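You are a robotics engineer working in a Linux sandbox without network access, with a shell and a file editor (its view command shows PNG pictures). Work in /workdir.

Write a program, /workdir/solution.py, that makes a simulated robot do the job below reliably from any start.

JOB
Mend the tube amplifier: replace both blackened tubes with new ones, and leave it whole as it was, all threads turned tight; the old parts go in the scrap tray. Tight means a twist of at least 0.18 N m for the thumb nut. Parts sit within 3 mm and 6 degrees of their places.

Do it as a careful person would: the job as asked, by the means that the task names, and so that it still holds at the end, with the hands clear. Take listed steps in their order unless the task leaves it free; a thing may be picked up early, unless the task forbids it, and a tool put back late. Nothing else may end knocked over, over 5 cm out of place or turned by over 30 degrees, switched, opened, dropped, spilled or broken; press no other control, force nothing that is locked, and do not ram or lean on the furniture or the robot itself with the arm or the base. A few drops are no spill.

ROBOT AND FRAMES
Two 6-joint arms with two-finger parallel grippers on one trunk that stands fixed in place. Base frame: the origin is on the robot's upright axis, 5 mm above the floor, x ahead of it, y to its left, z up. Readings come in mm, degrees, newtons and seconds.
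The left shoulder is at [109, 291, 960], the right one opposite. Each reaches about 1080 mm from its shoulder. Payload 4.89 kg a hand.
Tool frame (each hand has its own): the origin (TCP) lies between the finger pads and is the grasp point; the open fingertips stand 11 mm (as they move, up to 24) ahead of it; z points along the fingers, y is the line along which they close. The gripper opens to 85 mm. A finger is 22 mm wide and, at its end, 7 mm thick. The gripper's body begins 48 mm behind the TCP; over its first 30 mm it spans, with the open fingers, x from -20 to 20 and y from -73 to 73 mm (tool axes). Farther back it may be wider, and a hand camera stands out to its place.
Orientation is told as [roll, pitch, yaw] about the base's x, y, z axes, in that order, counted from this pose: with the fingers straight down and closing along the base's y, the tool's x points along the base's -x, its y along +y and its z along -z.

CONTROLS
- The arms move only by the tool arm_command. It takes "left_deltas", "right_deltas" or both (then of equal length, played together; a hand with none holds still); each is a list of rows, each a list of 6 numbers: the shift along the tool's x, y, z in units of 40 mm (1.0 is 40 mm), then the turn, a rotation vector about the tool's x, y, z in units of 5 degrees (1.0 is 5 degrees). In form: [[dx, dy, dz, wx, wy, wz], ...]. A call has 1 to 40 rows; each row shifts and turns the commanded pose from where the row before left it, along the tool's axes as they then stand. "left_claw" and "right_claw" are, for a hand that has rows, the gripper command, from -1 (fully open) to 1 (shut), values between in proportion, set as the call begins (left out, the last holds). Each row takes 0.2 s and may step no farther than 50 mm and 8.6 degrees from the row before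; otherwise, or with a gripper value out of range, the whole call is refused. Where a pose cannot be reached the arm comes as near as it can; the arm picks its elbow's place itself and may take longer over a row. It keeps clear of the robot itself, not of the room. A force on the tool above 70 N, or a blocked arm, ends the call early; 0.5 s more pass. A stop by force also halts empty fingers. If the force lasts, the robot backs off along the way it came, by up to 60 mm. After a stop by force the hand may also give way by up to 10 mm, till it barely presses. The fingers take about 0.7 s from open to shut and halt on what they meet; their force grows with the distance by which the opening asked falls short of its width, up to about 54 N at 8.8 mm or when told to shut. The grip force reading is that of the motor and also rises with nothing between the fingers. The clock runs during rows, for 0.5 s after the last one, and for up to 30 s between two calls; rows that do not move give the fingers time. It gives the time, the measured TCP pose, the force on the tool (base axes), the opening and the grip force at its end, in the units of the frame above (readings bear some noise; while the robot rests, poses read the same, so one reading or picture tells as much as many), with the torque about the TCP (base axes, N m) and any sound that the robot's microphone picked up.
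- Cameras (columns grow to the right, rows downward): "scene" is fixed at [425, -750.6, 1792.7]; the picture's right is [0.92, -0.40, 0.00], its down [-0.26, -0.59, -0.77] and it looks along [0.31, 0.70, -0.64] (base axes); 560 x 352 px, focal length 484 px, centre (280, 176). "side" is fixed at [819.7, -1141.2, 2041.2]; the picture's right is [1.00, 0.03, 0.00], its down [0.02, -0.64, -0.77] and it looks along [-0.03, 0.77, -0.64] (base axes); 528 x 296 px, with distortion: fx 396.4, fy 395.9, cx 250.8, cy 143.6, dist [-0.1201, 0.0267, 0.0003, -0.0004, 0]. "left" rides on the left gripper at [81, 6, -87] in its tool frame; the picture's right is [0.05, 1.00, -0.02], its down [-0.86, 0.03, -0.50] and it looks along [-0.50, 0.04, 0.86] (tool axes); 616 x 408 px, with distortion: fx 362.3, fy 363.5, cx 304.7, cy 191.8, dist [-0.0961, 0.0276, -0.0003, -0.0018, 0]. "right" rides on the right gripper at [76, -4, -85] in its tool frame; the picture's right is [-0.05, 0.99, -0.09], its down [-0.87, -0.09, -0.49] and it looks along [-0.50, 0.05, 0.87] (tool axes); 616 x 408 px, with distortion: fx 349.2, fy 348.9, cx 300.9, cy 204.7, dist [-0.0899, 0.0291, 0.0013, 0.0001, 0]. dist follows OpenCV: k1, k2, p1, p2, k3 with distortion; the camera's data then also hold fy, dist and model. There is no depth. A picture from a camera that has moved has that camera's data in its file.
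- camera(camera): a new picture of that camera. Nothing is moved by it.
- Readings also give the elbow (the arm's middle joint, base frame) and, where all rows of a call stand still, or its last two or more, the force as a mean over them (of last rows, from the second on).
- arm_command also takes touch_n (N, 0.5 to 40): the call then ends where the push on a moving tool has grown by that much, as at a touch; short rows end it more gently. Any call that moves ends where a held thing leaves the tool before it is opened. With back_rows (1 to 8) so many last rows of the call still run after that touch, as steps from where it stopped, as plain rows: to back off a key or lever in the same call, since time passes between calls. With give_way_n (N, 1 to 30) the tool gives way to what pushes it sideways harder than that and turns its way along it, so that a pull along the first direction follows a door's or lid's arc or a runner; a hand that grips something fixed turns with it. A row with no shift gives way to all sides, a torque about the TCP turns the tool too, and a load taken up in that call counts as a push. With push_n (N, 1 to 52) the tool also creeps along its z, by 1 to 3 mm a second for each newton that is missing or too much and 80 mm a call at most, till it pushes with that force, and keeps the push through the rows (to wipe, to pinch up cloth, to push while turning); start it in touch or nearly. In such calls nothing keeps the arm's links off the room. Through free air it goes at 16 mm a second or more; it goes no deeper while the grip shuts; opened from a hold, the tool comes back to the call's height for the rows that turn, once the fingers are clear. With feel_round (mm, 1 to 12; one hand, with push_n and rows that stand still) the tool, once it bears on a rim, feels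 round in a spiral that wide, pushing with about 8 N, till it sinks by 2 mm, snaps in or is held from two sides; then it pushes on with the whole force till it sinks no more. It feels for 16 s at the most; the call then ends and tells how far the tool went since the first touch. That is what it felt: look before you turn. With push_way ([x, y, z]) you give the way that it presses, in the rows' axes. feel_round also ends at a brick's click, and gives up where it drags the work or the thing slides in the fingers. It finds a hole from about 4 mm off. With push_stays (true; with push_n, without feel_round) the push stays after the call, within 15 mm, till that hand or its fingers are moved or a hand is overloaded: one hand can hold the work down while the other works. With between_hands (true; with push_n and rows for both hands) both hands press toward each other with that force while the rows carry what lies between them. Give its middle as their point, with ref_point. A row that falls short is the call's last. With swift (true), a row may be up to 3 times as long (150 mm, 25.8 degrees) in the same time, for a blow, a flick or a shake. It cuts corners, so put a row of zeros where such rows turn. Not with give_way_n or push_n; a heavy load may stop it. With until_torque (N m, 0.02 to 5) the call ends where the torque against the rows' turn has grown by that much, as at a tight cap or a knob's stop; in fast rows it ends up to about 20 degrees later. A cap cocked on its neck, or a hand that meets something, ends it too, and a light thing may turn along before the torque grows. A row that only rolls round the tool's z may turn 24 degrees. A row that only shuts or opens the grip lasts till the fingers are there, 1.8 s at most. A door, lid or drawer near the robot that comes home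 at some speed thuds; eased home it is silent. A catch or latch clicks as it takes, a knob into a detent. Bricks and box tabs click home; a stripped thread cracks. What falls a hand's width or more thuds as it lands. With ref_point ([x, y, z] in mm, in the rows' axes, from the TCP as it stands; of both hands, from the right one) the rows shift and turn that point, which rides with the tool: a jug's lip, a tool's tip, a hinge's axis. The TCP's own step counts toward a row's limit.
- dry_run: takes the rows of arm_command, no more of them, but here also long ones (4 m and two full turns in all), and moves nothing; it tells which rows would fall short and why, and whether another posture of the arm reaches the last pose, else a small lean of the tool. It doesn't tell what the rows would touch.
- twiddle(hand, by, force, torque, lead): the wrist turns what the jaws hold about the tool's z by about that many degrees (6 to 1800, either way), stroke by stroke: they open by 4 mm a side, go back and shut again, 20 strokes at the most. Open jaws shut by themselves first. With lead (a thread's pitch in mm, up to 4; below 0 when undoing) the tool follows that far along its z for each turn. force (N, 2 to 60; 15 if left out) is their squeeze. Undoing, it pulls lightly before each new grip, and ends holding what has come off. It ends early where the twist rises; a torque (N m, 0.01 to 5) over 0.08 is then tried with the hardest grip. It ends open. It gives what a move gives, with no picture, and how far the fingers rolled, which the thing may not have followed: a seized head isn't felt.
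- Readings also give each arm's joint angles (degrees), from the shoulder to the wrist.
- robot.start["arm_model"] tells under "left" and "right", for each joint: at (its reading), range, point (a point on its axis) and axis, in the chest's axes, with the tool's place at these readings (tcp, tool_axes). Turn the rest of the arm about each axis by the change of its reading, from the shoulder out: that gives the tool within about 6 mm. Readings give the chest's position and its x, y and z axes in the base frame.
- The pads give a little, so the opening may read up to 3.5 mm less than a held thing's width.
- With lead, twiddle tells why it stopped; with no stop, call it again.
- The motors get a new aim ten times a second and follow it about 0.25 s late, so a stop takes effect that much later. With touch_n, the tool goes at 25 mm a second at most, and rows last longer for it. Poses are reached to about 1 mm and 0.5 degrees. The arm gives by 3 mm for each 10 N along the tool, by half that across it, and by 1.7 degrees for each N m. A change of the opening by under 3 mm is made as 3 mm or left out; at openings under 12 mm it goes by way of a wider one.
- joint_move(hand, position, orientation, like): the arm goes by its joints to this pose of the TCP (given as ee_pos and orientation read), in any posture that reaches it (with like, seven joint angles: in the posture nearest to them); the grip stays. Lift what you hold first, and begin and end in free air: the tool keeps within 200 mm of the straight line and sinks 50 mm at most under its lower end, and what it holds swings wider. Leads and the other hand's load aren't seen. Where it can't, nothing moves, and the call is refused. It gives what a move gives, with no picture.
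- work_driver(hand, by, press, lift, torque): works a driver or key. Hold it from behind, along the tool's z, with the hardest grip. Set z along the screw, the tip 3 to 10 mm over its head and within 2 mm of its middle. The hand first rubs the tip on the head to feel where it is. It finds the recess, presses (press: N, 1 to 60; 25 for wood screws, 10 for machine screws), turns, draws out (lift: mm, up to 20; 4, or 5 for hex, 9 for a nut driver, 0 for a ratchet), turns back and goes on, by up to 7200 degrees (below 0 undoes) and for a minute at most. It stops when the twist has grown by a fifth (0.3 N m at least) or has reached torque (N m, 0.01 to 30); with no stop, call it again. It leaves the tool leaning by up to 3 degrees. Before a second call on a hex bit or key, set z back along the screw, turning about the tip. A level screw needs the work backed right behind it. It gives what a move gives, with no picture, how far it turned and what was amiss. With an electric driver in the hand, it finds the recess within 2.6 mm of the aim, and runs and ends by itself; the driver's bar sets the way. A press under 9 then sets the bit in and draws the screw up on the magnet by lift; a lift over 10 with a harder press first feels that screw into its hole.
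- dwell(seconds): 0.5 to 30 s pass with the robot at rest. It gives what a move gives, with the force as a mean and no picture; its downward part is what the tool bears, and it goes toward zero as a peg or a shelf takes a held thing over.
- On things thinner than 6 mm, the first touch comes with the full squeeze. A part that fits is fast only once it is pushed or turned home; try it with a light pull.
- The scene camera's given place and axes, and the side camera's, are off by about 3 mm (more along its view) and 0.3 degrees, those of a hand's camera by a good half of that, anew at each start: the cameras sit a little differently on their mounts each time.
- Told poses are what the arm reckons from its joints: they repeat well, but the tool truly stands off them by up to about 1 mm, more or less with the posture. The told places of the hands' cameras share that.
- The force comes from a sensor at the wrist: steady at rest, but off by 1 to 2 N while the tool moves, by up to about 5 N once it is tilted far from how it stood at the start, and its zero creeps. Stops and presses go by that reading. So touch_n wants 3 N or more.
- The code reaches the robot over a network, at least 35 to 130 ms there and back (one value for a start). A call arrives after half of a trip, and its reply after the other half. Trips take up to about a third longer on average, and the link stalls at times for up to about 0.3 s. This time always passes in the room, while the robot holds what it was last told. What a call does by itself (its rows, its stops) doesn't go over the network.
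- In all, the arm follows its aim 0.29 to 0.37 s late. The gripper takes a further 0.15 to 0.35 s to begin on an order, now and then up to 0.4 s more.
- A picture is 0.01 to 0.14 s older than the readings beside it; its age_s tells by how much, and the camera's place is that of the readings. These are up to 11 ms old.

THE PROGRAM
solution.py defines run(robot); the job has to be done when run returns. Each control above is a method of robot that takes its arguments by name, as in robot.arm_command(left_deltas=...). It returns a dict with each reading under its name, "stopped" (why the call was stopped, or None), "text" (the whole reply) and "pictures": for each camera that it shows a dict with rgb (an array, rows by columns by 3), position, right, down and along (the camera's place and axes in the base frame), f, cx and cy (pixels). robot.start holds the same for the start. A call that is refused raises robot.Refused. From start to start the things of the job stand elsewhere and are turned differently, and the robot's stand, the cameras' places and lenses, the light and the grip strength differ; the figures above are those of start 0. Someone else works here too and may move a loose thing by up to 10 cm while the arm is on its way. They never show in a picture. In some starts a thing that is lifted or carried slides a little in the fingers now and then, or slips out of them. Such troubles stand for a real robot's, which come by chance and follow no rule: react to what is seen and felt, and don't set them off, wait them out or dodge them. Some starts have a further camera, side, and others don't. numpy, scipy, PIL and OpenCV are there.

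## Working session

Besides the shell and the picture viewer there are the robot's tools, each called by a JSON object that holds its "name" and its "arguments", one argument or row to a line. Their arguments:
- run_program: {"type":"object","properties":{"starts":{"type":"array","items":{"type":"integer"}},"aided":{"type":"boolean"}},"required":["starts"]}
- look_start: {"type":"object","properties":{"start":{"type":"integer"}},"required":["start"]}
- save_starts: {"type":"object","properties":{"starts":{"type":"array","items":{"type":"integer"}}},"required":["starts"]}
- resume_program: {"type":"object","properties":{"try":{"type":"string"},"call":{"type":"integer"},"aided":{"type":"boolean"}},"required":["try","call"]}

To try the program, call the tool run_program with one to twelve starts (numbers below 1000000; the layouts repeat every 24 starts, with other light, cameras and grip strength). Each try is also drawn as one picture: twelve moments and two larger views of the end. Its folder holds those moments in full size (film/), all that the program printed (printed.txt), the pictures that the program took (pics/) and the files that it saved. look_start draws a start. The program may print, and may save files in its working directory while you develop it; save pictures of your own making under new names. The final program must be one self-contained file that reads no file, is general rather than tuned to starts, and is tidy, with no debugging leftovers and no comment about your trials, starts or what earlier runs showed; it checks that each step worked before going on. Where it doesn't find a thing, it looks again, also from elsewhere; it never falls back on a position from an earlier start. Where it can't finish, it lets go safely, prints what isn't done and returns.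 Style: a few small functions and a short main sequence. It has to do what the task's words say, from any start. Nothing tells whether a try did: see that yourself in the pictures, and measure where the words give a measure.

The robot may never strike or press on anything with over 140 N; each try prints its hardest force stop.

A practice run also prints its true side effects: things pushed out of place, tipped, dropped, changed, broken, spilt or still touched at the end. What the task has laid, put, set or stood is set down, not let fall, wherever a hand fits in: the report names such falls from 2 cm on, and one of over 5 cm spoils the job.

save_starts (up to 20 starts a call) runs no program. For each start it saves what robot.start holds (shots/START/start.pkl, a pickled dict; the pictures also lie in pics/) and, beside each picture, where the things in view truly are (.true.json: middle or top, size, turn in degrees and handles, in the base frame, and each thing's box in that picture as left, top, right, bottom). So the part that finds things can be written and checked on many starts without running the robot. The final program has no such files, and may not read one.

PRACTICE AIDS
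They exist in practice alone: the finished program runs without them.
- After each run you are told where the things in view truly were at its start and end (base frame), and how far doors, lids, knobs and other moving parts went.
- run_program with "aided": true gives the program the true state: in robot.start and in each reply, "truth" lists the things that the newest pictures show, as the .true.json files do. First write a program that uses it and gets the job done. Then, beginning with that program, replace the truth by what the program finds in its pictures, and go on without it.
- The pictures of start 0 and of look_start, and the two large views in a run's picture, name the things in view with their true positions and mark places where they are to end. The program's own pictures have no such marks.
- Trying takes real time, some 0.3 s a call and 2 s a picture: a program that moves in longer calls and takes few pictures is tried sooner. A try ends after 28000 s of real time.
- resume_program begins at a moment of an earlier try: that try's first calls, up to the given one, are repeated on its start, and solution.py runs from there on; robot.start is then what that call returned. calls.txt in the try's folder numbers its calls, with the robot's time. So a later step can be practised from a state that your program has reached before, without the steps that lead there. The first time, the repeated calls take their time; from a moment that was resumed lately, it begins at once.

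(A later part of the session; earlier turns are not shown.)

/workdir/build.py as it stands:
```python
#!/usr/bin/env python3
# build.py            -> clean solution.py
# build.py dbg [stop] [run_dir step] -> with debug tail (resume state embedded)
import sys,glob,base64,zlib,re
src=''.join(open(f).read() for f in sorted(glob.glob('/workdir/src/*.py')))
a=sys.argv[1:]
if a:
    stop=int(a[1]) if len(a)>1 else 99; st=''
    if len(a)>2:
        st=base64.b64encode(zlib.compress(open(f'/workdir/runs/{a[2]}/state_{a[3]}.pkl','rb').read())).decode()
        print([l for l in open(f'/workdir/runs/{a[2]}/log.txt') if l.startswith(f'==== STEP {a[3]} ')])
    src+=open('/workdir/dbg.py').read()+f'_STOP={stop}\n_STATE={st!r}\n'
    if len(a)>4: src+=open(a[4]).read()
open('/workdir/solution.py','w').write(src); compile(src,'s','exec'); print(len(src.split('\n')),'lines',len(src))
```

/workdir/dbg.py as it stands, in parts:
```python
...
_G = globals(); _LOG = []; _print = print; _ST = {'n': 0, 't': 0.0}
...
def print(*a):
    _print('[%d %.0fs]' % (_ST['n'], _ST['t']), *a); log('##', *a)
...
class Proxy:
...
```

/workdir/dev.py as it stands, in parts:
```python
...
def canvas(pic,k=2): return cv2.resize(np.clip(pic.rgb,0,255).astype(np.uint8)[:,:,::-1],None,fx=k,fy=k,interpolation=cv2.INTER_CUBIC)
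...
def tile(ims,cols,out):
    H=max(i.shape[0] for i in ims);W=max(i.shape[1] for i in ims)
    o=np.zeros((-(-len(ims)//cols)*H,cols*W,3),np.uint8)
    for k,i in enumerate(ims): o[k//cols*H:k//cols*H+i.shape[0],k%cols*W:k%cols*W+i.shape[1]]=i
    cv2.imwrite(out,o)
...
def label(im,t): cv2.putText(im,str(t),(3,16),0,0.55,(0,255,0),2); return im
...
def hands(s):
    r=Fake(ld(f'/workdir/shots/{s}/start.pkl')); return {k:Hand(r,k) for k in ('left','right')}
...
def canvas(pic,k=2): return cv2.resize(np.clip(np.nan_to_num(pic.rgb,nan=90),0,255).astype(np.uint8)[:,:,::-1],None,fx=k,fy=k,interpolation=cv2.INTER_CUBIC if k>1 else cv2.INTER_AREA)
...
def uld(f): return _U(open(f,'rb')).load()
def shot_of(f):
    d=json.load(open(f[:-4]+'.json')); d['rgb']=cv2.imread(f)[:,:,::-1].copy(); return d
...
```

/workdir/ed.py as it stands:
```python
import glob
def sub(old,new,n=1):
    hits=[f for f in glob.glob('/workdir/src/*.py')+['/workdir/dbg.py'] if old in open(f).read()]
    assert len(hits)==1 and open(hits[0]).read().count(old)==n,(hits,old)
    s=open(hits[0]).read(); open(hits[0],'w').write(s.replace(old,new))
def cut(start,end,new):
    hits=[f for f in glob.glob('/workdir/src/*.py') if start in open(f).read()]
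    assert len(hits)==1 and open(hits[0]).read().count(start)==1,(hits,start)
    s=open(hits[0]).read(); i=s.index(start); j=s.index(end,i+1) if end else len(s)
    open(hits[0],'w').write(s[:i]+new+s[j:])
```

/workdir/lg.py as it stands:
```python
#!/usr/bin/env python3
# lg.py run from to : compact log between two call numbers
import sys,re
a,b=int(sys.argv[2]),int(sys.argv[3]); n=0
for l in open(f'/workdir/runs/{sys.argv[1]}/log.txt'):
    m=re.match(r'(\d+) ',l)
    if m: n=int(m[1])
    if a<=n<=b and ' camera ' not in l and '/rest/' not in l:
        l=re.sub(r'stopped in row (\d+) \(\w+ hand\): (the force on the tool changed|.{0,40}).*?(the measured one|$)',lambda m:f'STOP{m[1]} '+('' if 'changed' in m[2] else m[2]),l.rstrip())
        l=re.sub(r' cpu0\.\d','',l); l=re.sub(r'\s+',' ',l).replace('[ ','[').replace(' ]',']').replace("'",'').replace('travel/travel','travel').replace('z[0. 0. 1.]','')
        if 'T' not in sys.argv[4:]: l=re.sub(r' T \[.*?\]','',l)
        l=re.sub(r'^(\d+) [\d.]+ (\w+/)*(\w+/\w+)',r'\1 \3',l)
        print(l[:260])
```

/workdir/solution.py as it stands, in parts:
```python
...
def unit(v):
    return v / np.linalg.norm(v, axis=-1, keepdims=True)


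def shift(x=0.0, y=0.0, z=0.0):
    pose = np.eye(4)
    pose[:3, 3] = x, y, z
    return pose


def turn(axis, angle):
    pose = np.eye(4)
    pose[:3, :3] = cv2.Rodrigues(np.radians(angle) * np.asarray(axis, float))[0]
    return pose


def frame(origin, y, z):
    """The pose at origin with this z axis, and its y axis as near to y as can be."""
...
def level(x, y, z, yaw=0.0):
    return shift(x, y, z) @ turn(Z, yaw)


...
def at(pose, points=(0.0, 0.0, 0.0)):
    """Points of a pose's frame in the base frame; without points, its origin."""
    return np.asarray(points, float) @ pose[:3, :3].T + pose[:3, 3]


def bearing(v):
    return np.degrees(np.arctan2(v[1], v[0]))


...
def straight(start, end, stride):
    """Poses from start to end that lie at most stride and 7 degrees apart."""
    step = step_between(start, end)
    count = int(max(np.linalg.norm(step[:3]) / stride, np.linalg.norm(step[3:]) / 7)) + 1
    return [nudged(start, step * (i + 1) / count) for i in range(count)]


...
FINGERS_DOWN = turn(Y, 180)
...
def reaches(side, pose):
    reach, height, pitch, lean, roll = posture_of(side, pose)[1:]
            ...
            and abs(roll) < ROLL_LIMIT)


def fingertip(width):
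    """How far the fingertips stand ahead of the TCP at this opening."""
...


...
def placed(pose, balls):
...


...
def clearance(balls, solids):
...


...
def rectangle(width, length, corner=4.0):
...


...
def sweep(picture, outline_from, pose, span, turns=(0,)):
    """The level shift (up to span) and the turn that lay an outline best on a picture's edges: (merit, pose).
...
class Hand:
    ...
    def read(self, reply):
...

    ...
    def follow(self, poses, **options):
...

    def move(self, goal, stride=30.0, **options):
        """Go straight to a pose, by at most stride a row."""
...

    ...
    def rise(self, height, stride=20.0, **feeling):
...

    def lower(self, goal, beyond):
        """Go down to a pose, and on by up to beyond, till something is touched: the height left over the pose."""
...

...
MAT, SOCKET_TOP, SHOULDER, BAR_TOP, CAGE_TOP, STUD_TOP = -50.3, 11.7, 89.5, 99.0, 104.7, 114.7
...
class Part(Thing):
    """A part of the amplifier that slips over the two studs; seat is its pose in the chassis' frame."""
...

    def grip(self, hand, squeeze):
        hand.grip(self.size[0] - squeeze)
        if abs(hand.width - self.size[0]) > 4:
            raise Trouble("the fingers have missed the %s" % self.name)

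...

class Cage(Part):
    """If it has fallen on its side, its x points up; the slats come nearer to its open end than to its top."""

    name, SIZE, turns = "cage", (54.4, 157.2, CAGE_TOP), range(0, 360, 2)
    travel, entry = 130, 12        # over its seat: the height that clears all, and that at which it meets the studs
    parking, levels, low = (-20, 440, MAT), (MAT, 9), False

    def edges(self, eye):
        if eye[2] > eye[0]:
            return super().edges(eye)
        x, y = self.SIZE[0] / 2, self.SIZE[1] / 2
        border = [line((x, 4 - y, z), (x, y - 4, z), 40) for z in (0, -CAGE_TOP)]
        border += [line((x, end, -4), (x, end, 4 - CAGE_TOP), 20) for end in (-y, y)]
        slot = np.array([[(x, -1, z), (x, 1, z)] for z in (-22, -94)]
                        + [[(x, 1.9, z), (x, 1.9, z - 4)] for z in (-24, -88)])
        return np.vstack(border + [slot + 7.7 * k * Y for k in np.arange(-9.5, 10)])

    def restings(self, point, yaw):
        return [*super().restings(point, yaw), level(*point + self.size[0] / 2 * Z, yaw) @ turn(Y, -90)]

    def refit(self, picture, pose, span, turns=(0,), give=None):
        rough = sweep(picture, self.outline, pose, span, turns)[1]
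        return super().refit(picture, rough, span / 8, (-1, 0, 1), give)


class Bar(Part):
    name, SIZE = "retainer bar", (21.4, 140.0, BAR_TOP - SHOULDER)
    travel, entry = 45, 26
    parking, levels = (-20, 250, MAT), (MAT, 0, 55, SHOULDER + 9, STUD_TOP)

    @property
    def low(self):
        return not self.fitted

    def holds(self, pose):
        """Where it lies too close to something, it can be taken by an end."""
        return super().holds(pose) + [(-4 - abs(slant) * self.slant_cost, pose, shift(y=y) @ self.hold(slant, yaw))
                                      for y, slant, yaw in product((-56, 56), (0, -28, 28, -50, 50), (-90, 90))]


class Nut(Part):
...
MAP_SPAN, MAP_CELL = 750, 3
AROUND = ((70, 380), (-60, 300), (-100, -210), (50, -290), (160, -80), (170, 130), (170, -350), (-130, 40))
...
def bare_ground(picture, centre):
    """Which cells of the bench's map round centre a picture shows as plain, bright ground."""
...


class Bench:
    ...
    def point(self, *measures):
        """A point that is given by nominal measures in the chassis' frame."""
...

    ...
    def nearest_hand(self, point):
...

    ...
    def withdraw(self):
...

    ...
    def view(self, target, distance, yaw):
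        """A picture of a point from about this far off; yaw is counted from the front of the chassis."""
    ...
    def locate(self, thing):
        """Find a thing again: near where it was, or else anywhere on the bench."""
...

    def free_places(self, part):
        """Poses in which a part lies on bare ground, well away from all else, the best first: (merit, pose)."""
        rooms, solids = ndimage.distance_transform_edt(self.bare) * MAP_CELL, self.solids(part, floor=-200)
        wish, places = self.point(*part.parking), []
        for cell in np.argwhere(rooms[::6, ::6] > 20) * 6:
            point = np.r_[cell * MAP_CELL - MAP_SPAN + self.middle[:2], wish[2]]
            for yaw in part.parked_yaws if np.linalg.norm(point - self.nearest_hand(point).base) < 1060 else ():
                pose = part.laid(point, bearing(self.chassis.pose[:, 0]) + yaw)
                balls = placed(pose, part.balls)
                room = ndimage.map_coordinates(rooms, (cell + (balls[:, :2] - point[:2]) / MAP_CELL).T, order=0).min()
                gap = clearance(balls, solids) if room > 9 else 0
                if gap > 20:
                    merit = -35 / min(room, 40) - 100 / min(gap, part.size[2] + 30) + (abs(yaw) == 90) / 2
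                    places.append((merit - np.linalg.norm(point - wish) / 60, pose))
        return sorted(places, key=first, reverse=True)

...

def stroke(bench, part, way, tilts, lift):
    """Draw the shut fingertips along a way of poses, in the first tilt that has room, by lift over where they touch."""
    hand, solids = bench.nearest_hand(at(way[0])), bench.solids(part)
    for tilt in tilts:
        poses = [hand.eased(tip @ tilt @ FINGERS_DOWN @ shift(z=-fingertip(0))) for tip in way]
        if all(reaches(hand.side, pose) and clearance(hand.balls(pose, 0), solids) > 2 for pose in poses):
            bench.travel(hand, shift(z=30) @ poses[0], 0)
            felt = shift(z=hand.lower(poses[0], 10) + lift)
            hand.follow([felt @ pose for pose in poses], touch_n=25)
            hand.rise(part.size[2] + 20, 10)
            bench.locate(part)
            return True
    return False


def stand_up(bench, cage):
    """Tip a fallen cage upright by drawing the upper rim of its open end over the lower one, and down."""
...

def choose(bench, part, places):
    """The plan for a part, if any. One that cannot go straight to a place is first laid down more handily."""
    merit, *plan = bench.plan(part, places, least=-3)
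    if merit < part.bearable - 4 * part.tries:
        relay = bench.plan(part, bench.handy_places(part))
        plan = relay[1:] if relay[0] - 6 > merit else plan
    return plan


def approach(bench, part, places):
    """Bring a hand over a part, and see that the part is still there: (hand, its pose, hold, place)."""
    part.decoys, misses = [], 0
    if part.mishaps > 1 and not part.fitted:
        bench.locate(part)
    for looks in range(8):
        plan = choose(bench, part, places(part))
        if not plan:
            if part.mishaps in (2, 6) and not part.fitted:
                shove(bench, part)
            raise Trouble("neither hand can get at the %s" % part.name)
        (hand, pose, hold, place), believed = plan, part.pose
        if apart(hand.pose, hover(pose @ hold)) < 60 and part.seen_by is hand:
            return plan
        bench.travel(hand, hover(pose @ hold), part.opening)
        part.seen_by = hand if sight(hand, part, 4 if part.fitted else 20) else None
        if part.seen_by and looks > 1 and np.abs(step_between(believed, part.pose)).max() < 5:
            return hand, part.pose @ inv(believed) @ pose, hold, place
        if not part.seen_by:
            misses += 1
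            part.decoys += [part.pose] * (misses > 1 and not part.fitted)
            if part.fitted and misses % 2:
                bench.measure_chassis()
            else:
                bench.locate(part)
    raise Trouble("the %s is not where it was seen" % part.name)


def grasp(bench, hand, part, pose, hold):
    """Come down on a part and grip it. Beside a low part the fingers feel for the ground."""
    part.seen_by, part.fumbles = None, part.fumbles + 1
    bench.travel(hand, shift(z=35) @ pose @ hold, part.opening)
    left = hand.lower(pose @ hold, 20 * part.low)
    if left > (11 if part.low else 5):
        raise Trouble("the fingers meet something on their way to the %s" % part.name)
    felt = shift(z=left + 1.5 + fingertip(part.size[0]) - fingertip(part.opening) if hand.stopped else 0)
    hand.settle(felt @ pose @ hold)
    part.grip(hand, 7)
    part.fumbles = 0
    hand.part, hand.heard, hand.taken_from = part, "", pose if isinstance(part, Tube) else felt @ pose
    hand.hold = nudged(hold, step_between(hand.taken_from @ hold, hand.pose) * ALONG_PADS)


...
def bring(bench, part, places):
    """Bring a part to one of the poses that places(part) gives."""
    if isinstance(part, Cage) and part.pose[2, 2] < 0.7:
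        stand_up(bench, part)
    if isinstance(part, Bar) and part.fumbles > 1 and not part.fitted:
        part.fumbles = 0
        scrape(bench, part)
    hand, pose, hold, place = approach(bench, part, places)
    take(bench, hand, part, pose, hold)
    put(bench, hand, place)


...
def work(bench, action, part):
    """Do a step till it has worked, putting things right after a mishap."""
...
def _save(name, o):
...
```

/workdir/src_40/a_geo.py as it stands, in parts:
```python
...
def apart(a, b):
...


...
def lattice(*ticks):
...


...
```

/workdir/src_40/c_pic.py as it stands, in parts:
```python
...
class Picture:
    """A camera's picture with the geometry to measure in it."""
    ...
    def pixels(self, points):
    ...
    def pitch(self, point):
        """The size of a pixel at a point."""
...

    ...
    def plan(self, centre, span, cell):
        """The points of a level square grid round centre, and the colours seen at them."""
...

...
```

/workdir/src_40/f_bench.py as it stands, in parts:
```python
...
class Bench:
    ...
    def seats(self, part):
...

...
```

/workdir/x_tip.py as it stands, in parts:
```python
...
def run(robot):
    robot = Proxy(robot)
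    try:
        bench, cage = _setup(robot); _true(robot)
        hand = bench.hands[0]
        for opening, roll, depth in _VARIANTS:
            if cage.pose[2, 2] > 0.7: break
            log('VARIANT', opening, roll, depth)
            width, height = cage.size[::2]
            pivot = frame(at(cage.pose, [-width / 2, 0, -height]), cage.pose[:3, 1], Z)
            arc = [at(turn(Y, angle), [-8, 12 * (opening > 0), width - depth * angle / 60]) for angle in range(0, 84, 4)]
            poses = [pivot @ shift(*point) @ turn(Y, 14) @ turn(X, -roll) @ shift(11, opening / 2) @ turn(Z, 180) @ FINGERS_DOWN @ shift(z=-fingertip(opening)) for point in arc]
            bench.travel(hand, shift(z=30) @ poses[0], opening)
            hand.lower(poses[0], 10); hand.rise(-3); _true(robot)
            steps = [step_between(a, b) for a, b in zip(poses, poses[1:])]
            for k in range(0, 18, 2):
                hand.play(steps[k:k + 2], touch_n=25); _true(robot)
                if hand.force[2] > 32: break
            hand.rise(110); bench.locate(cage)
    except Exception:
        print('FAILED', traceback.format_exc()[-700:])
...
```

```bash
cd /workdir; python - <<'E'
from ed import *
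cut('class Cage(Part):','class Bar(Part):','''class Cage(Part):
    """If it has fallen on its side, its x points up. From there it is turned on its top, on end, and upright."""

    name, SIZE, turns = "cage", (54.4, 157.2, CAGE_TOP), range(0, 360, 2)
    travel, entry = 130, 12        # over its seat: the height that clears all, and that at which it meets the studs
    parking, levels, low = (-20, 440, MAT), (MAT, 9), False

    @property
    def parked_yaws(self):
        return Part.parked_yaws if self.pose[2, 2] > 0.7 else range(-180, 180, 30)

    def edges(self, eye):
        """Those of the face that is turned to the eye. The slats come nearer to the open face than to the top."""
        width, length, height = self.SIZE
        slot = np.array([[(0, -1, z), (0, 1, z)] for z in (-22, -94)]
                        + [[(0, 1.9, z), (0, 1.9, z - 4)] for z in (-24, -88)])
        side = [at(shift(z=-height / 2) @ turn(Y, 90) @ turn(Z, 90), rectangle(length, height))]
        faces = [super().edges(eye), np.vstack(side + [slot + 7.7 * k * Y for k in np.arange(-9.5, 10)]) + width / 2 * X,
                 rectangle(width, length) - height * Z,
                 at(shift(0, length / 2, -height / 2) @ turn(X, 90), rectangle(width, height))]
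        return faces[np.argmax([eye[2], eye[0], -eye[2] - 2 * height, eye[1] - length])]

    def restings(self, point, yaw):
        return [*super().restings(point, yaw), level(*point + self.size[0] / 2 * Z, yaw) @ turn(Y, -90)]

    def refit(self, picture, pose, span, turns=(0,), give=None):
        rough = sweep(picture, self.outline, pose, span, turns)[1]
        return super().refit(picture, rough, span / 8, (-1, 0, 1), give if pose[2, 2] > 0.7 else None)

    def laid(self, point, yaw):
        if self.pose[2, 0] > 0.7:
            return level(*point, yaw) @ turn(X, 180)
        if self.pose[2, 2] < -0.7:
            return level(*point, yaw) @ turn(X, 90) @ shift(*self.size * [0, 0.5, 0.5])
        return super().laid(point, yaw)

    def holds(self, pose):
        """On its side it is taken by an end wall, through the open face; on its top or end, by an upper corner."""
        def aslant(tip, way, width):
            return frame(tip, np.cross(way, np.round(pose[2, :3])), way) @ shift(z=-fingertip(width))

        x, y, z = self.size * [0.5, 0.5, 1]
        if pose[2, 0] > 0.7:
            return [(-5, pose, aslant((14 - x, end, 12 - z), Z - X, 0)) for end in (y - 1, 1 - y)]
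        if pose[2, 2] < -0.7:
            return [(-5, pose @ turn(Z, spin), aslant((0, y - 21, 21 - z), Z - Y, 2 * x)) for spin in (0, 180)]
        if pose[2, 1] > 0.7:
            return [(-5, pose, aslant((0, y - 21, -21), -Z - Y, 2 * x))]
        return super().holds(pose)

    def lead_in(self, goal):
        return goal @ shift(z=-35)

    def grip(self, hand, squeeze):
        if self.pose[2, 0] > 0.7:
            hand.grip(0)
        else:
            super().grip(hand, squeeze)


''')
sub('''    def grip(self, hand, squeeze):
        hand.grip(self.size[0] - squeeze)''','''    def lead_in(self, goal):
        """The pose from which the hand comes in to take it."""
        return shift(z=35) @ goal

    def grip(self, hand, squeeze):
        hand.grip(self.size[0] - squeeze)''')
sub("bench.travel(hand, shift(z=35) @ pose @ hold, part.opening)","bench.travel(hand, part.lead_in(pose @ hold), part.opening)")
cut('def stroke(','def choose(','''def stroke(bench, part, start, way, lift=3):
    """Push a part with the shut fingertips, by lift over the ground, if there is room and more ground beyond it."""
    hand, solids = bench.nearest_hand(start), bench.solids(part)
    if not bench.is_ground(at(part.pose, part.balls[:, :3].mean(axis=0)) + way):
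        return False
    for tilt, yaw, roll in product((6, 25, 45), range(0, 360, 30), (90, -90, 0, 180)):
        tool = turn(Z, bearing(way) + yaw) @ turn(Y, tilt) @ turn(Z, roll) @ FINGERS_DOWN @ shift(z=-fingertip(0))
        poses = straight(shift(*start) @ tool, shift(*start + way) @ tool, 3)
        if (all(reaches(hand.side, pose) and clearance(hand.balls(pose, 0), solids) > 2 for pose in poses)
                and clearance(hand.balls(poses[0], 0), solids + part.solids()) > 0):
            bench.travel(hand, shift(z=30) @ poses[0], 0)
            felt = shift(z=hand.lower(poses[0], 10) + lift)
            hand.follow([felt @ pose for pose in poses], touch_n=25)
            hand.move(shift(*15 * (Z - unit(way))) @ hand.pose, 5)
            hand.rise(60)
            bench.locate(part)
            return True
    return False


def shove(bench, part):
    """Push a part along the ground, away from what is near it, and toward the robot if it lies far out."""
    balls, solids = placed(part.pose, part.balls), bench.solids(part, floor=-200)
    foot = np.r_[balls[:, :2].mean(axis=0), (balls[:, 2] - balls[:, 3]).min()]
    length = bearing(np.linalg.svd(balls[:, :2] - foot[:2])[2][0])

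    def cost(way):
        room = np.mean([min(60, clearance(placed(shift(*way * k), balls), solids)) for k in (10, 35, 60)])
        return max(900, np.linalg.norm(foot + 60 * way - bench.nearest_hand(foot).base)) - room

    ways = sorted((at(turn(Z, length + yaw), X) for yaw in range(0, 360, 90)), key=cost)[:3]
    return any(stroke(bench, part, foot + way * (((balls[:, :3] - foot) @ way - balls[:, 3]).min() - gap),
                      (gap + 48) * way) for way, gap in product(ways, (20, 45)))


def swivel(bench, cage):
    """Turn the open face of a fallen cage toward the robot, by pushing the nearer corner of that face."""
    base, way = bench.nearest_hand(at(cage.pose)).base, unit(cage.pose[:3, 2] * [1, 1, 0])
    corner = min((at(cage.pose, cage.size * [-0.5, y, -1]) for y in (-0.35, 0.35)),
                 key=lambda point: np.linalg.norm(point - base))
    return stroke(bench, cage, corner - 30 * way, 95 * way, 12)


def scrape(bench, bar):
    """Sweep the bar outward with the fingertips on the ground, as it may lie against the edge of the mat."""
    bench.locate(bar)
    way = unit(bar.pose[:3, 0] * [1, 1, 0]) * np.sign(bar.pose[:3, 0] @ (at(bar.pose) - bench.point(0, 0, MAT)))
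    stroke(bench, bar, at(bar.pose) - 4 * Z - 32 * way, 44 * way, -1)


def dislodge(bench, part):
    """Shift a part that no hand can get at; not at each try, as a new look may do as well."""
    swivelled = isinstance(part, Cage) and part.pose[2, 0] > 0.7 and part.mishaps < 6 and swivel(bench, part)
    if part.mishaps in (2, 6) and not (part.fitted or swivelled):
        shove(bench, part)


''')
sub('''            if part.mishaps in (2, 6) and not part.fitted:
                shove(bench, part)
''','''            dislodge(bench, part)
''')
sub('''    if isinstance(part, Cage) and part.pose[2, 2] < 0.7:
        stand_up(bench, part)
''','')
sub('''    def free_places(self, part):''','''    def is_ground(self, point):
        """Whether bare ground has been seen close to a point."""
        cells = np.argwhere(self.bare) * MAP_CELL - MAP_SPAN + self.middle[:2]
        return (np.linalg.norm(cells - point[:2], axis=1) < 35).any()

    def free_places(self, part):''')
s=open('x_tip.py').read()
i=s.index("        hand = bench.hands[0]"); j=s.index("    except Exception")
s=s[:i]+'''        for x, y in AROUND[:2]: bench.bare |= bare_ground(bench.view(bench.point(x, y, MAT), 400, 0), bench.middle)
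        cells = np.indices(bench.bare.shape).transpose(1, 2, 0) * MAP_CELL - MAP_SPAN + bench.middle[:2]
        loc = (cells - at(bench.chassis.pose)[:2]) @ bench.chassis.pose[:2, :2]
        bench.bare |= (np.linalg.norm(cells - at(cage.pose, [0, 0, -50])[:2], axis=2) < 130) & (loc[..., 1] > _MATEND)
        _save('state_0.pkl', bench)
        work(bench, mount, cage); bench.withdraw()
'''+s[j:]+"_MATEND = 385\n"
open('x_flip.py','w').write(s)
E
./build.py; awk 'length>120' solution.py; cat t43.py | head -40
```

```text
1653 lines 79181
        faces = [super().edges(eye), np.vstack(side + [slot + 7.7 * k * Y for k in np.arange(-9.5, 10)]) + width / 2 * X,
# monte carlo: part moved by up to 10 cm -> is there a plan?   t43.py steps n
from dev import *
import dev,time,collections
exec(open('src/z_main.py').read(),dev.__dict__)
rng=np.random.default_rng(0)
def cases(steps_,n):
    for f in sorted(glob.glob('runs/028*')+glob.glob('runs/032*')):
        for k in steps_:
            if not os.path.exists(f'{f}/state_{k}.pkl'): continue
            B,steps,_,_=uld(f'{f}/state_{k}.pkl'); part=steps[k][1]; p0=part.pose; c=0; part.mishaps=1; part.tries=1
            for _ in range(200):
                a=rng.uniform(0,6.283); part.pose=shift(*rng.uniform(30,100)*np.array([np.cos(a),np.sin(a)]))@shift(*at(p0))@turn(Z,rng.uniform(-15,15))@shift(*-at(p0))@p0
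                if clearance(placed(part.pose,part.balls),B.solids(part))<4: continue
                yield f,k,B,part
                c+=1
                if c==n: break
if __name__=='__main__':
    res=collections.Counter()
    for f,k,B,part in cases(list(map(int,sys.argv[1].split(','))),int(sys.argv[2])):
        solids=B.solids(part)
        ok=any(h.comfort(pose@hold,part.opening,solids)>-np.inf for m,pose,hold in sorted(part.holds(part.pose),key=first,reverse=True) for h in B.hands)
        res[k,ok]+=1
        if not ok and 'v' in sys.argv: q=inv(B.chassis.pose)@part.pose; print(f[-8:],k,at(q).round(),q[:2,2],'gap %.0f'%clearance(placed(part.pose,part.balls),solids),'dist %.0f'%np.linalg.norm(at(part.pose)-B.nearest_hand(at(part.pose)).base))
    print(sorted(res.items()))
```

```bash
cd /workdir && python - <<'E'
from ed import *
sub('''        side = [at(shift(z=-height / 2) @ turn(Y, 90) @ turn(Z, 90), rectangle(length, height))]
        faces = [super().edges(eye), np.vstack(side + [slot + 7.7 * k * Y for k in np.arange(-9.5, 10)]) + width / 2 * X,
                 rectangle(width, length) - height * Z,
''','''        side = np.vstack([at(shift(z=-height / 2) @ turn(Y, 90), rectangle(height, length)),
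                          *(slot + 7.7 * k * Y for k in np.arange(-9.5, 10))])
        faces = [super().edges(eye), side + width / 2 * X, rectangle(width, length) - height * Z,
''')
E
cat > t51.py <<'E'
from dev import *
import dev,time
exec(open('src/z_main.py').read(),dev.__dict__)
rng=np.random.default_rng(0)
for f in sorted(glob.glob('runs/028*')+glob.glob('runs/037*'))[::2]:
    if not os.path.exists(f'{f}/state_11.pkl'): continue
    B,steps,_,_=uld(f'{f}/state_11.pkl'); c=steps[11][1]; p0=at(c.pose); out=[]; t=time.time()
    base=B.nearest_hand(p0).base
    for yaw in range(0,360,45):
        c.pose=c.restings(np.r_[p0[:2],B.point(0,0,MAT)[2]-9],bearing(p0-base)+yaw)[1]@shift(z=52); s=''
        for tries in range(1,7):
            c.tries=tries; c.mishaps=1; plan=choose(B,c,B.seats(c))
            if not plan: s+='X'; break
            c.pose=plan[3]; home=apart(c.pose,B.chassis.pose@c.seat)<1
            s+='H' if home else 'sez'[np.abs(c.pose[2,:3]).argmax()].replace('z','u' if c.pose[2,2]>0 else 't')
            if home: break
        out.append(s)
    print(f[-8:],'r%.0f'%np.hypot(*(p0-base)[:2]),out,'%.0fs'%(time.time()-t))
E
python t51.py
```

```text
_start48 r742 ['X', 'teuH', 'teuH', 'teuH', 'teuH', 'teuH', 'teuH', 'teuH'] 44s
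_start50 r913 ['X', 'X', 'teuH', 'teuH', 'teuH', 'teuH', 'teuH', 'X'] 21s
_start53 r726 ['X', 'teuH', 'teuH', 'teuH', 'teuH', 'teuH', 'teuH', 'teuH'] 51s
_start57 r777 ['X', 'teuH', 'teuH', 'teuH', 'teuH', 'teuH', 'teuH', 'teuH'] 55s
_start60 r764 ['X', 'teuH', 'teuH', 'teuH', 'teuH', 'teuH', 'teuH', 'teuH'] 51s
_start62 r908 ['X', 'X', 'teuH', 'teuH', 'teuH', 'teuH', 'teuH', 'X'] 34s
start120 r735 ['X', 'teuH', 'teuH', 'teuH', 'teuH', 'teuH', 'teuH', 'teuH'] 57s
start122 r914 ['X', 'X', 'teuH', 'teuH', 'teuH', 'teuH', 'teuH', 'X'] 28s
start125 r725 ['X', 'teuH', 'teuH', 'teuH', 'teuH', 'teuH', 'teuH', 'teuH'] 47s
start129 r778 ['X', 'teuH', 'teuH', 'teuH', 'teuH', 'teuH', 'teuH', 'teuH'] 47s
start131 r827 ['X', 'X', 'teuH', 'teuH', 'teuH', 'teuH', 'teuH', 'X'] 44s
start133 r830 ['X', 'X', 'teuH', 'teuH', 'teuH', 'teuH', 'teuH', 'X'] 26s
```

```bash
cd /workdir && ./build.py dbg; cat x_flip.py >> solution.py
```

```text
1736 lines 84395
```

{"name": "resume_program", "arguments": {
  "try": "040_start138",
  "call": 431,
  "aided": true
}}

```text
start 138: the program ran to its end; ended at 1554 s after 179 calls; force stops 0; side effects: none; picture: runs/045_start138/film.png
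truly, at the start (base frame, mm): tube cage middle [814.0, 118.0, 856.0], turned -110.0 degrees; red-based tube middle [931.0, -59.0, 767.0], turned -102.0 degrees; red-based tube middle [829.0, -193.0, 763.0], turned -151.0 degrees; thumb nut middle [833.0, 172.0, 912.0], turned -110.0 degrees; thumb nut middle [795.0, 63.0, 913.0], turned 144.0 degrees; blackened tube middle [822.0, 142.0, 849.0], turned -110.0 degrees; blackened tube middle [805.0, 94.0, 849.0], turned -110.0 degrees; scrap tray top [723.0, -29.0, 761.0], turned 83.0 degrees; scrap tray middle [723.0, -29.0, 771.0], turned 83.0 degrees
truly, at the end (base frame, mm): tube retainer middle [814.0, 118.0, 897.0], turned -110.0 degrees; tube cage middle [963.0, 755.0, 775.0], turned 29.0 degrees; red-based tube middle [823.0, 142.0, 849.0], turned -172.0 degrees; red-based tube middle [806.0, 95.0, 849.0], turned -101.0 degrees; thumb nut middle [855.0, 411.0, 763.0], turned -160.0 degrees; thumb nut middle [933.0, 378.0, 763.0], turned 126.0 degrees; blackened tube middle [743.0, -27.0, 776.0], turned 177.0 degrees; blackened tube middle [697.0, -23.0, 776.0], turned -177.0 degrees; scrap tray top [722.0, -29.0, 761.0], turned 83.0 degrees; teal band t-shirt middle [673.0, -438.0, 781.0], its own corners (two of the hem, then the upper outer ends) [[595.0, -426.0, 750.0], [667.0, -433.0, 750.0], [701.0, -545.0, 750.0], [636.0, -352.0, 750.0]], the middle of its top edge [750.0, -478.0, 754.0], 20% lying open
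[70 1193s] Trying anew, as stopped in row 5 (left hand): the held thing left the tool; the commanded pose is now the measured one
[87 1241s] Trying anew, as neither hand can get at the cage
[103 1298s] Trying anew, as neither hand can get at the cage
[112 1325s] Trying anew, as neither hand can get at the cage
[121 1355s] Trying anew, as neither hand can get at the cage
[130 1384s] Trying anew, as neither hand can get at the cage
[150 1459s] Trying anew, as neither hand can get at the cage
[161 1496s] Trying anew, as neither hand can get at the cage
[170 1525s] Trying anew, as neither hand can get at the cage
[179 1554s] Trying anew, as neither hand can get at the cage
[179 1554s] FAILED Traceback (most recent call last):
  File "solution.py", line 1763, in run
    work(bench, mount, cage); bench.withdraw()
    ~~~~^^^^^^^^^^^^^^^^^^^^
  File "solution.py", line 1634, in work
    raise Trouble("the %s cannot be brought to its place" % part.name)
<run_path>.Trouble: the cage cannot be brought to its place
```

```bash
cd /workdir && ./lg.py 045_start138 1 120 | grep -vE "chassis|view/travel|settle" | cut -c1-150 | head -70
```

```text
 spot cage 0.92 [947.9 479.8 782.2] y64.2 z[0.29 -0.96 0.03] cpu5.5
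 refit cage 0.23 [933.5 480. 850.] y70.9 
 TRUE [{centre: [935.0, 527.0, 780.0], yaw: -164.0, tilt: 87}]
 plan cage ()
 plan cage -6.0 left slant 135 take [-17.8 -44.2 67.7] put [26.2 38. 51.4] at [946. 556. 758.6] y-109.6 z[-0. 0. -1.]
15 approach/travel l 15 W64.1 -> [839.2 584.5 850.1] [2.5 47.1 108.5] F [-0.9 -3.3 -4.] w 64.3 g 0.1
 refit cage 0.91 [948.7 478.8 783.2] y82.2 z[0.28 -0.96 0.06]
 plan cage ()
 plan cage -6.1 left slant 135 take [-18.8 -45.5 66.6] put [26.2 38. 51.4] at [946. 556. 758.6] y-109.6 z[-0. 0. -1.]
17 grasp/travel l 3 W64.1 -> [841.4 583.7 806.8] [2.8 48.3 108.5] F [-1.4 -3.7 -4.1] w 64.3 g 0.0
18 grasp/lower l 12 {touch_n: 4} -> [847.5 558.7 784.4] [2. 48.1 108.] F [-1.3 -3.5 -4.] w 64.3 g 0.0
22 grip/grip l 1 W0.0 -> [847.4 558.8 783.5] [2.2 48.1 108.1] F [-1.2 -3.9 -3.7] w 2.0 g 47.2
23 rise/move l 5 -> [847.7 558.6 823.5] [2.4 48.3 107.8] F [-1.3 -4. -7.] w 2.0 g 47.1
 take part in tool [71.6 -74.3 77.3] y0.0 z[0.71 0. 0.7]
24 put/travel l 21 -> [874.1 576.8 904.4] [0.1 -45.6 70.5] F [1.9 1.7 -3.8] w 2.0 g 47.4
 check_hold True 0.58 part in tool [71.8 -73.2 78.1] y-0.7 z[0.71 0.01 0.71] cpu1.3
26 put/move l 2 -> [874.6 576.6 903.4] [-0.6 -45.1 70.5] F [1.9 1.3 -4.] w 2.0 g 47.3
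27 put/lower l 26 {touch_n: 4} -> [875.2 577.2 854.4] [-1.5 -45.2 70.7] F [1.8 1.3 -3.5] w 2.0 g 47.0 STOP19 
28 release/grip l 1 W59.1 -> [874.7 576.6 854.1] [-1.2 -45.2 70.5] F [2.2 1.3 -1.2] w 59.6 g 0.0
29 rise/move l 4 -> [874.7 576.6 894.4] [-1.2 -45.2 70.5] F [1.9 1.4 -1.4] w 59.6 g 0.0
30 release/move l 3 -> [865.9 553.8 918.7] [-1.1 -45.2 70.5] F [2.4 1.7 -1.1] w 59.6 g 0.1
 refit cage 0.45 [975.2 583.1 747.9] y-102.4 z[-0.01 -0. -1.]
 spot cage 0.68 [946.2 556.2 850.6] y70.1 z[0.01 -0. 1.] cpu6.3
 refit cage 0.99 [945.5 556.4 750.2] y-109.9 z[-0.01 0. -1.]
 plan cage ()
 plan cage -7.4 left slant 135 take [32.7 -32.1 140.5] put [-4.3 44.8 96.1] at [900.9 641.3 834.5] y-169.6 z[-0.18 0.98 0.]
38 approach/travel l 19 W64.1 -> [860.2 588. 909.8] [-0.1 44.5 160.1] F [0.2 -1.1 -3.6] w 64.3 g 0.0
 refit cage 0.99 [946. 555.6 750.9] y-110.0 z[-0. -0. -1.]
 plan cage ()
 plan cage -7.4 left slant 135 take [32.9 -32.5 140.6] put [-4.3 44.8 96.1] at [900.9 641.3 834.5] y-169.6 z[-0.18 0.98 0.]
40 grasp/travel l 3 W64.1 -> [858.7 587.9 869.] [0.1 44.9 160.2] F [0.3 -0.6 -3.5] w 64.3 g 0.1
41 grasp/lower l 12 {touch_n: 4} -> [881. 579.6 845.1] [0.8 44.7 160.1] F [0.3 -0.7 -4.] w 64.3 g 0.0
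45 grip/grip l 1 W45.1 -> [881.8 580.6 845.2] [0.5 45.3 160.3] F [-0.1 -0.9 -3.7] w 52.4 g 36.8
46 rise/move l 5 -> [882.5 579.1 884.7] [0.5 45. 160.4] F [-0.2 -0.8 -7.2] w 52.4 g 36.4
 take part in tool [-18.6 0. 115.3] y90.0 z[-0.71 0. 0.7]
47 put/travel l 24 -> [917.6 548.4 944.2] [-0.6 -44.2 101.] F [1.6 0.9 -2.8] w 52.0 g 36.5
 check_hold True 0.89 part in tool [-12.9 0.1 118.5] y90.2 z[-0.68 -0. 0.73] cpu1.0
49 put/move l 2 -> [918. 547.4 945.2] [0. -47.2 100.6] F [1.8 1.3 -3.5] w 52.0 g 37.0
50 put/lower l 27 {touch_n: 4} -> [918.1 548.7 897.4] [-0.3 -47.7 100.9] F [2.3 1.3 -2.4] w 52.0 g 36.8 STOP20 
51 release/grip l 1 W59.1 -> [918.2 548.7 897.5] [-0.1 -47. 100.7] F [1.8 1.1 -0.7] w 58.9 g 0.3
52 rise/move l 4 -> [918.1 548. 937.6] [-0.1 -47. 100.7] F [1.7 0.6 -1.] w 58.9 g 0.1
53 release/move l 3 -> [922.8 522.3 960.8] [0. -47.4 100.5] F [1.9 1. -0.2] w 58.9 g 0.1
 refit cage 0.38 [888.9 671.6 827.5] y-169.4 z[-0.18 0.98 0.]
 spot cage 0.37 [938.4 569.4 783.7] y-65.4 z[0.97 -0.23 -0.03] cpu5.6
 refit cage 1.00 [898. 644.2 826.9] y-169.2 z[-0.19 0.98 0.01]
 plan cage ()
 plan cage -5.6 left slant 45 take [-21.8 -39.9 59.1] put [33.3 -32.2 -39.] at [946. 556. 859.5] y70.4 
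61 approach/travel l 18 W64.1 -> [895.3 661.3 960.3] [-4.5 43.9 97.6] F [-0.9 -3.4 -4.1] w 64.8 g 0.0
 refit cage 0.99 [899.6 643. 825.2] y-169.3 z[-0.19 0.98 -0.01]
 plan cage ()
 plan cage -5.6 left slant 45 take [-22.4 -40.6 58.5] put [33.3 -32.2 -39.] at [946. 556. 859.5] y70.4 
63 grasp/travel l 3 W64.1 -> [897.1 661.1 919.] [-2.1 45.5 99.1] F [-1.3 -3.4 -4.2] w 64.8 g 0.0
64 grasp/lower l 12 {touch_n: 4} -> [901.1 636.4 893.1] [0.8 45.7 101.6] F [-1.1 -3.2 -3.6] w 64.8 g 0.0
68 grip/grip l 1 W45.1 -> [901.3 637. 893.6] [0.3 45.5 101.2] F [-1.3 -3.4 -4.] w 52.4 g 36.9
69 rise/move l 5 -> [901.9 637.5 933.1] [0.3 45.3 101.2] F [-1.1 -3. -7.1] w 52.4 g 36.9
 take part in tool [-53.2 0. 43.5] y90.0 z[-0.71 0. -0.71]
70 put/travel l 23 -> [887.4 623.9 991.5] [-11.3 42.2 87.3] F [-1.5 -3.1 -3.6] w 44.8 g 0.0 STOP5 the held thing left the tool; the comman
## Trying anew, as STOP5 the held thing left the tool; the comman
71 release/grip l 1 W59.1 -> [887.4 623.7 991.6] [-11.2 42.3 87.3] F [-1.3 -3.1 -3.7] w 58.9 g 0.0
72 rise/move l 4 -> [887.4 623.7 1031.9] [-11.2 42.2 87.3] F [-1.3 -2.7 -4.2] w 58.9 g 0.1
73 release/move l 3 -> [880.6 647.2 1056.9] [-16.6 40.9 83.8] F [-0.8 -2.5 -4.2] w 58.9 g 0.0
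 spot cage 0.87 [942.5 752.7 776.1] y-91.0 z[-0.83 0.56 0.] cpu5.2
 refit cage 0.02 [893.2 637.5 924.2] y-166.0 z[-0.25 0.97 0.04]
 plan cage ()
 plan cage ()
81 stroke/travel l 18 W0.0 -> [1013.7 628.8 802.5] [25.2 0. -34.4] F [1.1 1. -1.5] w 0.0 g 38.6
82 stroke/lower l 17 {touch_n: 4} -> [1012. 628.2 772.5] [25.2 0. -34.3] F [0.7 0.2 -0.7] w 0.0 g 38.9 STOP11 
83 swivel/stroke l 33 {touch_n: 25} -> [935.6 682. 785.4] [24.7 0.2 -34.8] F [1.5 0.4 1.2] w 0.0 g 39.1
84 stroke/move l 6 -> [948.2 673.6 798.9] [24.7 0.1 -34.8] F [1. 1.1 -2.1] w 0.0 g 38.9
85 rise/move l 5 -> [948.4 673.7 859.9] [24.7 0.1 -34.8] F [1. 0.7 -1.7] w 0.0 g 38.4
```

```bash
cd /workdir; ./lg.py 045_start138 80 180 | grep -E "spot cage|/stroke l|Trying" | cut -c1-150 | awk '!/spot/{p=0} /spot/{if(p)next; p=1} 1'
```

```text
83 swivel/stroke l 33 {touch_n: 25} -> [935.6 682. 785.4] [24.7 0.2 -34.8] F [1.5 0.4 1.2] w 0.0 g 39.1
 spot cage 0.84 [932. 807.3 775.6] y26.6 z[-0.48 0.88 0.] cpu5.7
## Trying anew, as neither hand can get at the cage
 spot cage 0.87 [931.8 805.4 777.4] y42.2 z[-0.48 0.88 -0.] cpu5.9
99 shove/stroke l 24 {touch_n: 25} -> [921.6 818.1 765.5] [24.2 0.4 -120.7] F [1.6 1.3 -3.3] w 0.0 g 42.1 STOP11 
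 spot cage 0.84 [936. 799.6 777.] y39.0 z[-0.49 0.87 -0.] cpu5.9
## Trying anew, as neither hand can get at the cage
 spot cage 0.88 [929.1 795.9 776.5] y38.6 z[-0.49 0.87 -0.] cpu6.4
## Trying anew, as neither hand can get at the cage
 spot cage 0.83 [937.4 801. 776.5] y149.5 z[-0.49 0.87 -0.] cpu6.2
## Trying anew, as neither hand can get at the cage
 spot cage 0.85 [937.3 801.3 775.7] y-169.7 z[-0.49 0.87 -0.] cpu6.5
## Trying anew, as neither hand can get at the cage
 spot cage 0.77 [928.8 801.8 783.3] y-86.4 z[-0.5 0.86 0.03] cpu6.6
144 shove/stroke l 24 {touch_n: 25} -> [923.7 817.6 763.8] [24.2 0.6 -120.7] F [2.5 0.9 -2.9] w 0.0 g 40.3 STOP10 
 spot cage 0.79 [937.7 799.6 775.8] y13.3 z[-0.48 0.88 0.] cpu6.4
## Trying anew, as neither hand can get at the cage
 spot cage 0.78 [937.6 799.7 775.9] y12.3 z[-0.48 0.88 0.] cpu5.8
## Trying anew, as neither hand can get at the cage
 spot cage 0.87 [930.8 794.2 777.3] y34.8 z[-0.49 0.87 -0.] cpu6.1
## Trying anew, as neither hand can get at the cage
 spot cage 0.88 [930.8 794.6 776.7] y36.7 z[-0.49 0.87 -0.] cpu6.1
## Trying anew, as neither hand can get at the cage
```

```bash
cd /workdir && python - <<'E'
from ed import *
sub('''            return [(-5, pose, aslant((14 - x, end, 12 - z), Z - X, 0)) for end in (y - 1, 1 - y)]
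''','''            return [(-5 - skew / 3, pose @ shift(*tip) @ turn(X, skew * np.sign(tip[1])) @ shift(*-tip),
                     aslant(tip, Z - X, 0)) for tip in lattice([14 - x], (y, -y), [12 - z]) for skew in (0, 15, 30)]
''')
E
python - <<'E'
from dev import *
c=Cage(1.0); c.pose=c.restings(np.zeros(3),0)[1]
for m,p,h in c.holds(c.pose): print(m,at(p@h),at(p@h,[0,0,-100])-at(p@h))
E
tail -2 runs/045_start138/calls.txt
cat > x_flip2.py <<'E'

def run(robot):
    robot = Proxy(robot)
    class U(pickle.Unpickler):
        def persistent_load(s, i): return robot if i == '@robot' else _G[i]
    bench = _ST['bench'] = U(io.BytesIO(zlib.decompress(base64.b64decode(_STATE)))).load()
    r = robot.dwell(seconds=0.5)
    for h in bench.hands: h.read(r)
    try:
        cage = [t for t in bench.things if isinstance(t, Cage)][0]; cage.pose = level(950, 750, 850); bench.locate(cage)
        work(bench, mount, cage); bench.withdraw()
    except Exception:
        print('FAILED', traceback.format_exc()[-300:])
E
./build.py dbg 99 045_start138 0 x_flip2.py
```

```text
-5.0 [109.7  78.6  31. ] [70.71  0.   70.71]
-10.0 [109.12  83.    31.  ] [68.3  18.3  70.71]
-15.0 [107.42  87.1   31.  ] [61.24 35.36 70.71]
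-5.0 [109.7 -78.6  31. ] [70.71  0.   70.71]
-10.0 [109.12 -83.    31.  ] [ 68.3  -18.3   70.71]
-15.0 [107.42 -87.1   31.  ] [ 61.24 -35.36  70.71]
609 1553.6 s arm_command
610 1553.7 s camera
[]
1750 lines 92237
```

{"name": "resume_program", "arguments": {
  "try": "045_start138",
  "call": 504,
  "aided": true
}}

```text
start 138: the program ran to its end; ended at 1296 s after 37 calls; force stops 0; side effects: none; picture: runs/046_start138/film.png
truly, at the start (base frame, mm): tube cage middle [814.0, 118.0, 856.0], turned -110.0 degrees; red-based tube middle [931.0, -59.0, 767.0], turned -102.0 degrees; red-based tube middle [829.0, -193.0, 763.0], turned -151.0 degrees; thumb nut middle [833.0, 172.0, 912.0], turned -110.0 degrees; thumb nut middle [795.0, 63.0, 913.0], turned 144.0 degrees; blackened tube middle [822.0, 142.0, 849.0], turned -110.0 degrees; blackened tube middle [805.0, 94.0, 849.0], turned -110.0 degrees; scrap tray top [723.0, -29.0, 761.0], turned 83.0 degrees; scrap tray middle [723.0, -29.0, 771.0], turned 83.0 degrees
truly, at the end (base frame, mm): tube retainer middle [814.0, 118.0, 897.0], turned -110.0 degrees; tube cage middle [815.0, 119.0, 856.0], turned -110.0 degrees; red-based tube middle [823.0, 142.0, 849.0], turned -172.0 degrees; red-based tube middle [806.0, 95.0, 849.0], turned -101.0 degrees; thumb nut middle [855.0, 411.0, 763.0], turned -160.0 degrees; thumb nut middle [933.0, 378.0, 763.0], turned 126.0 degrees; blackened tube middle [743.0, -27.0, 776.0], turned 177.0 degrees; blackened tube middle [697.0, -23.0, 776.0], turned -177.0 degrees; scrap tray top [722.0, -29.0, 761.0], turned 83.0 degrees; teal band t-shirt middle [673.0, -438.0, 781.0], its own corners (two of the hem, then the upper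 outer ends) [[595.0, -426.0, 750.0], [667.0, -433.0, 750.0], [701.0, -545.0, 750.0], [636.0, -352.0, 750.0]], the middle of its top edge [750.0, -478.0, 754.0], 20% lying open
```

```bash
cd /workdir; ./lg.py 046_start138 1 140 | grep -E "spot cage|/stroke l|Trying|plan cage -|grip/grip|check_hold" | cut -c1-150 | head -30
```

```text
 spot cage 0.49 [918.3 628.4 847.5] y76.4 z[0.01 -0.01 1.] cpu6.2
 spot cage 0.66 [946.1 622. 846.6] y-104.3 z[0.02 0.02 1.] cpu5.6
 spot cage 0.42 [1048.6 869.2 857.3] y-33.6 z[-0.01 0. 1.] cpu6.0
 plan cage -2.2 left slant 15 take [10.4 -9.7 -37.4] put [0.7 15. 87.4] at [814.4 118.7 907.4] y-19.6 
 spot cage 0.95 [933. 573.2 850.8] y-103.5 z[0. -0. 1.] cpu6.0
 plan cage -0.6 left slant 0 take [-0. 0.2 -32.1] put [0. 0. 82.7] at [814.4 118.7 907.4] y-19.6 
 plan cage -0.6 left slant 0 take [-0. 0.2 -32.1] put [0. 0. 82.7] at [814.4 118.7 907.4] y-19.6 
23 grip/grip l 1 W45.1 -> [933.2 573.1 851.5] [0.1 0.2 -13.7] F [-0.6 -1.2 -1.5] w 52.4 g 36.4
 check_hold True 0.99 part in tool [-0.6 -0.1 1.] y-89.7 z[-0. -0. -1.] cpu1.0
```

```bash
cd /workdir; cp -r src src_46; python - <<'E'
from dev import *
ims=[]
for k in (157,159,161,165,167,169,172,174,185,197,200,202):
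    pic=Picture(shot_of(f'runs/040_start44/pics/{k}_left.png')); p=np.array([936,397,758.]); z=200/(50/pic.pitch(p))
    ims.append(label(cv2.getRectSubPix(canvas(pic,z),(200,200),tuple(map(float,pic.pixels(p)*z))),k))
tile(ims,6,'v/a.png')
E
```

```text
(no output)
```

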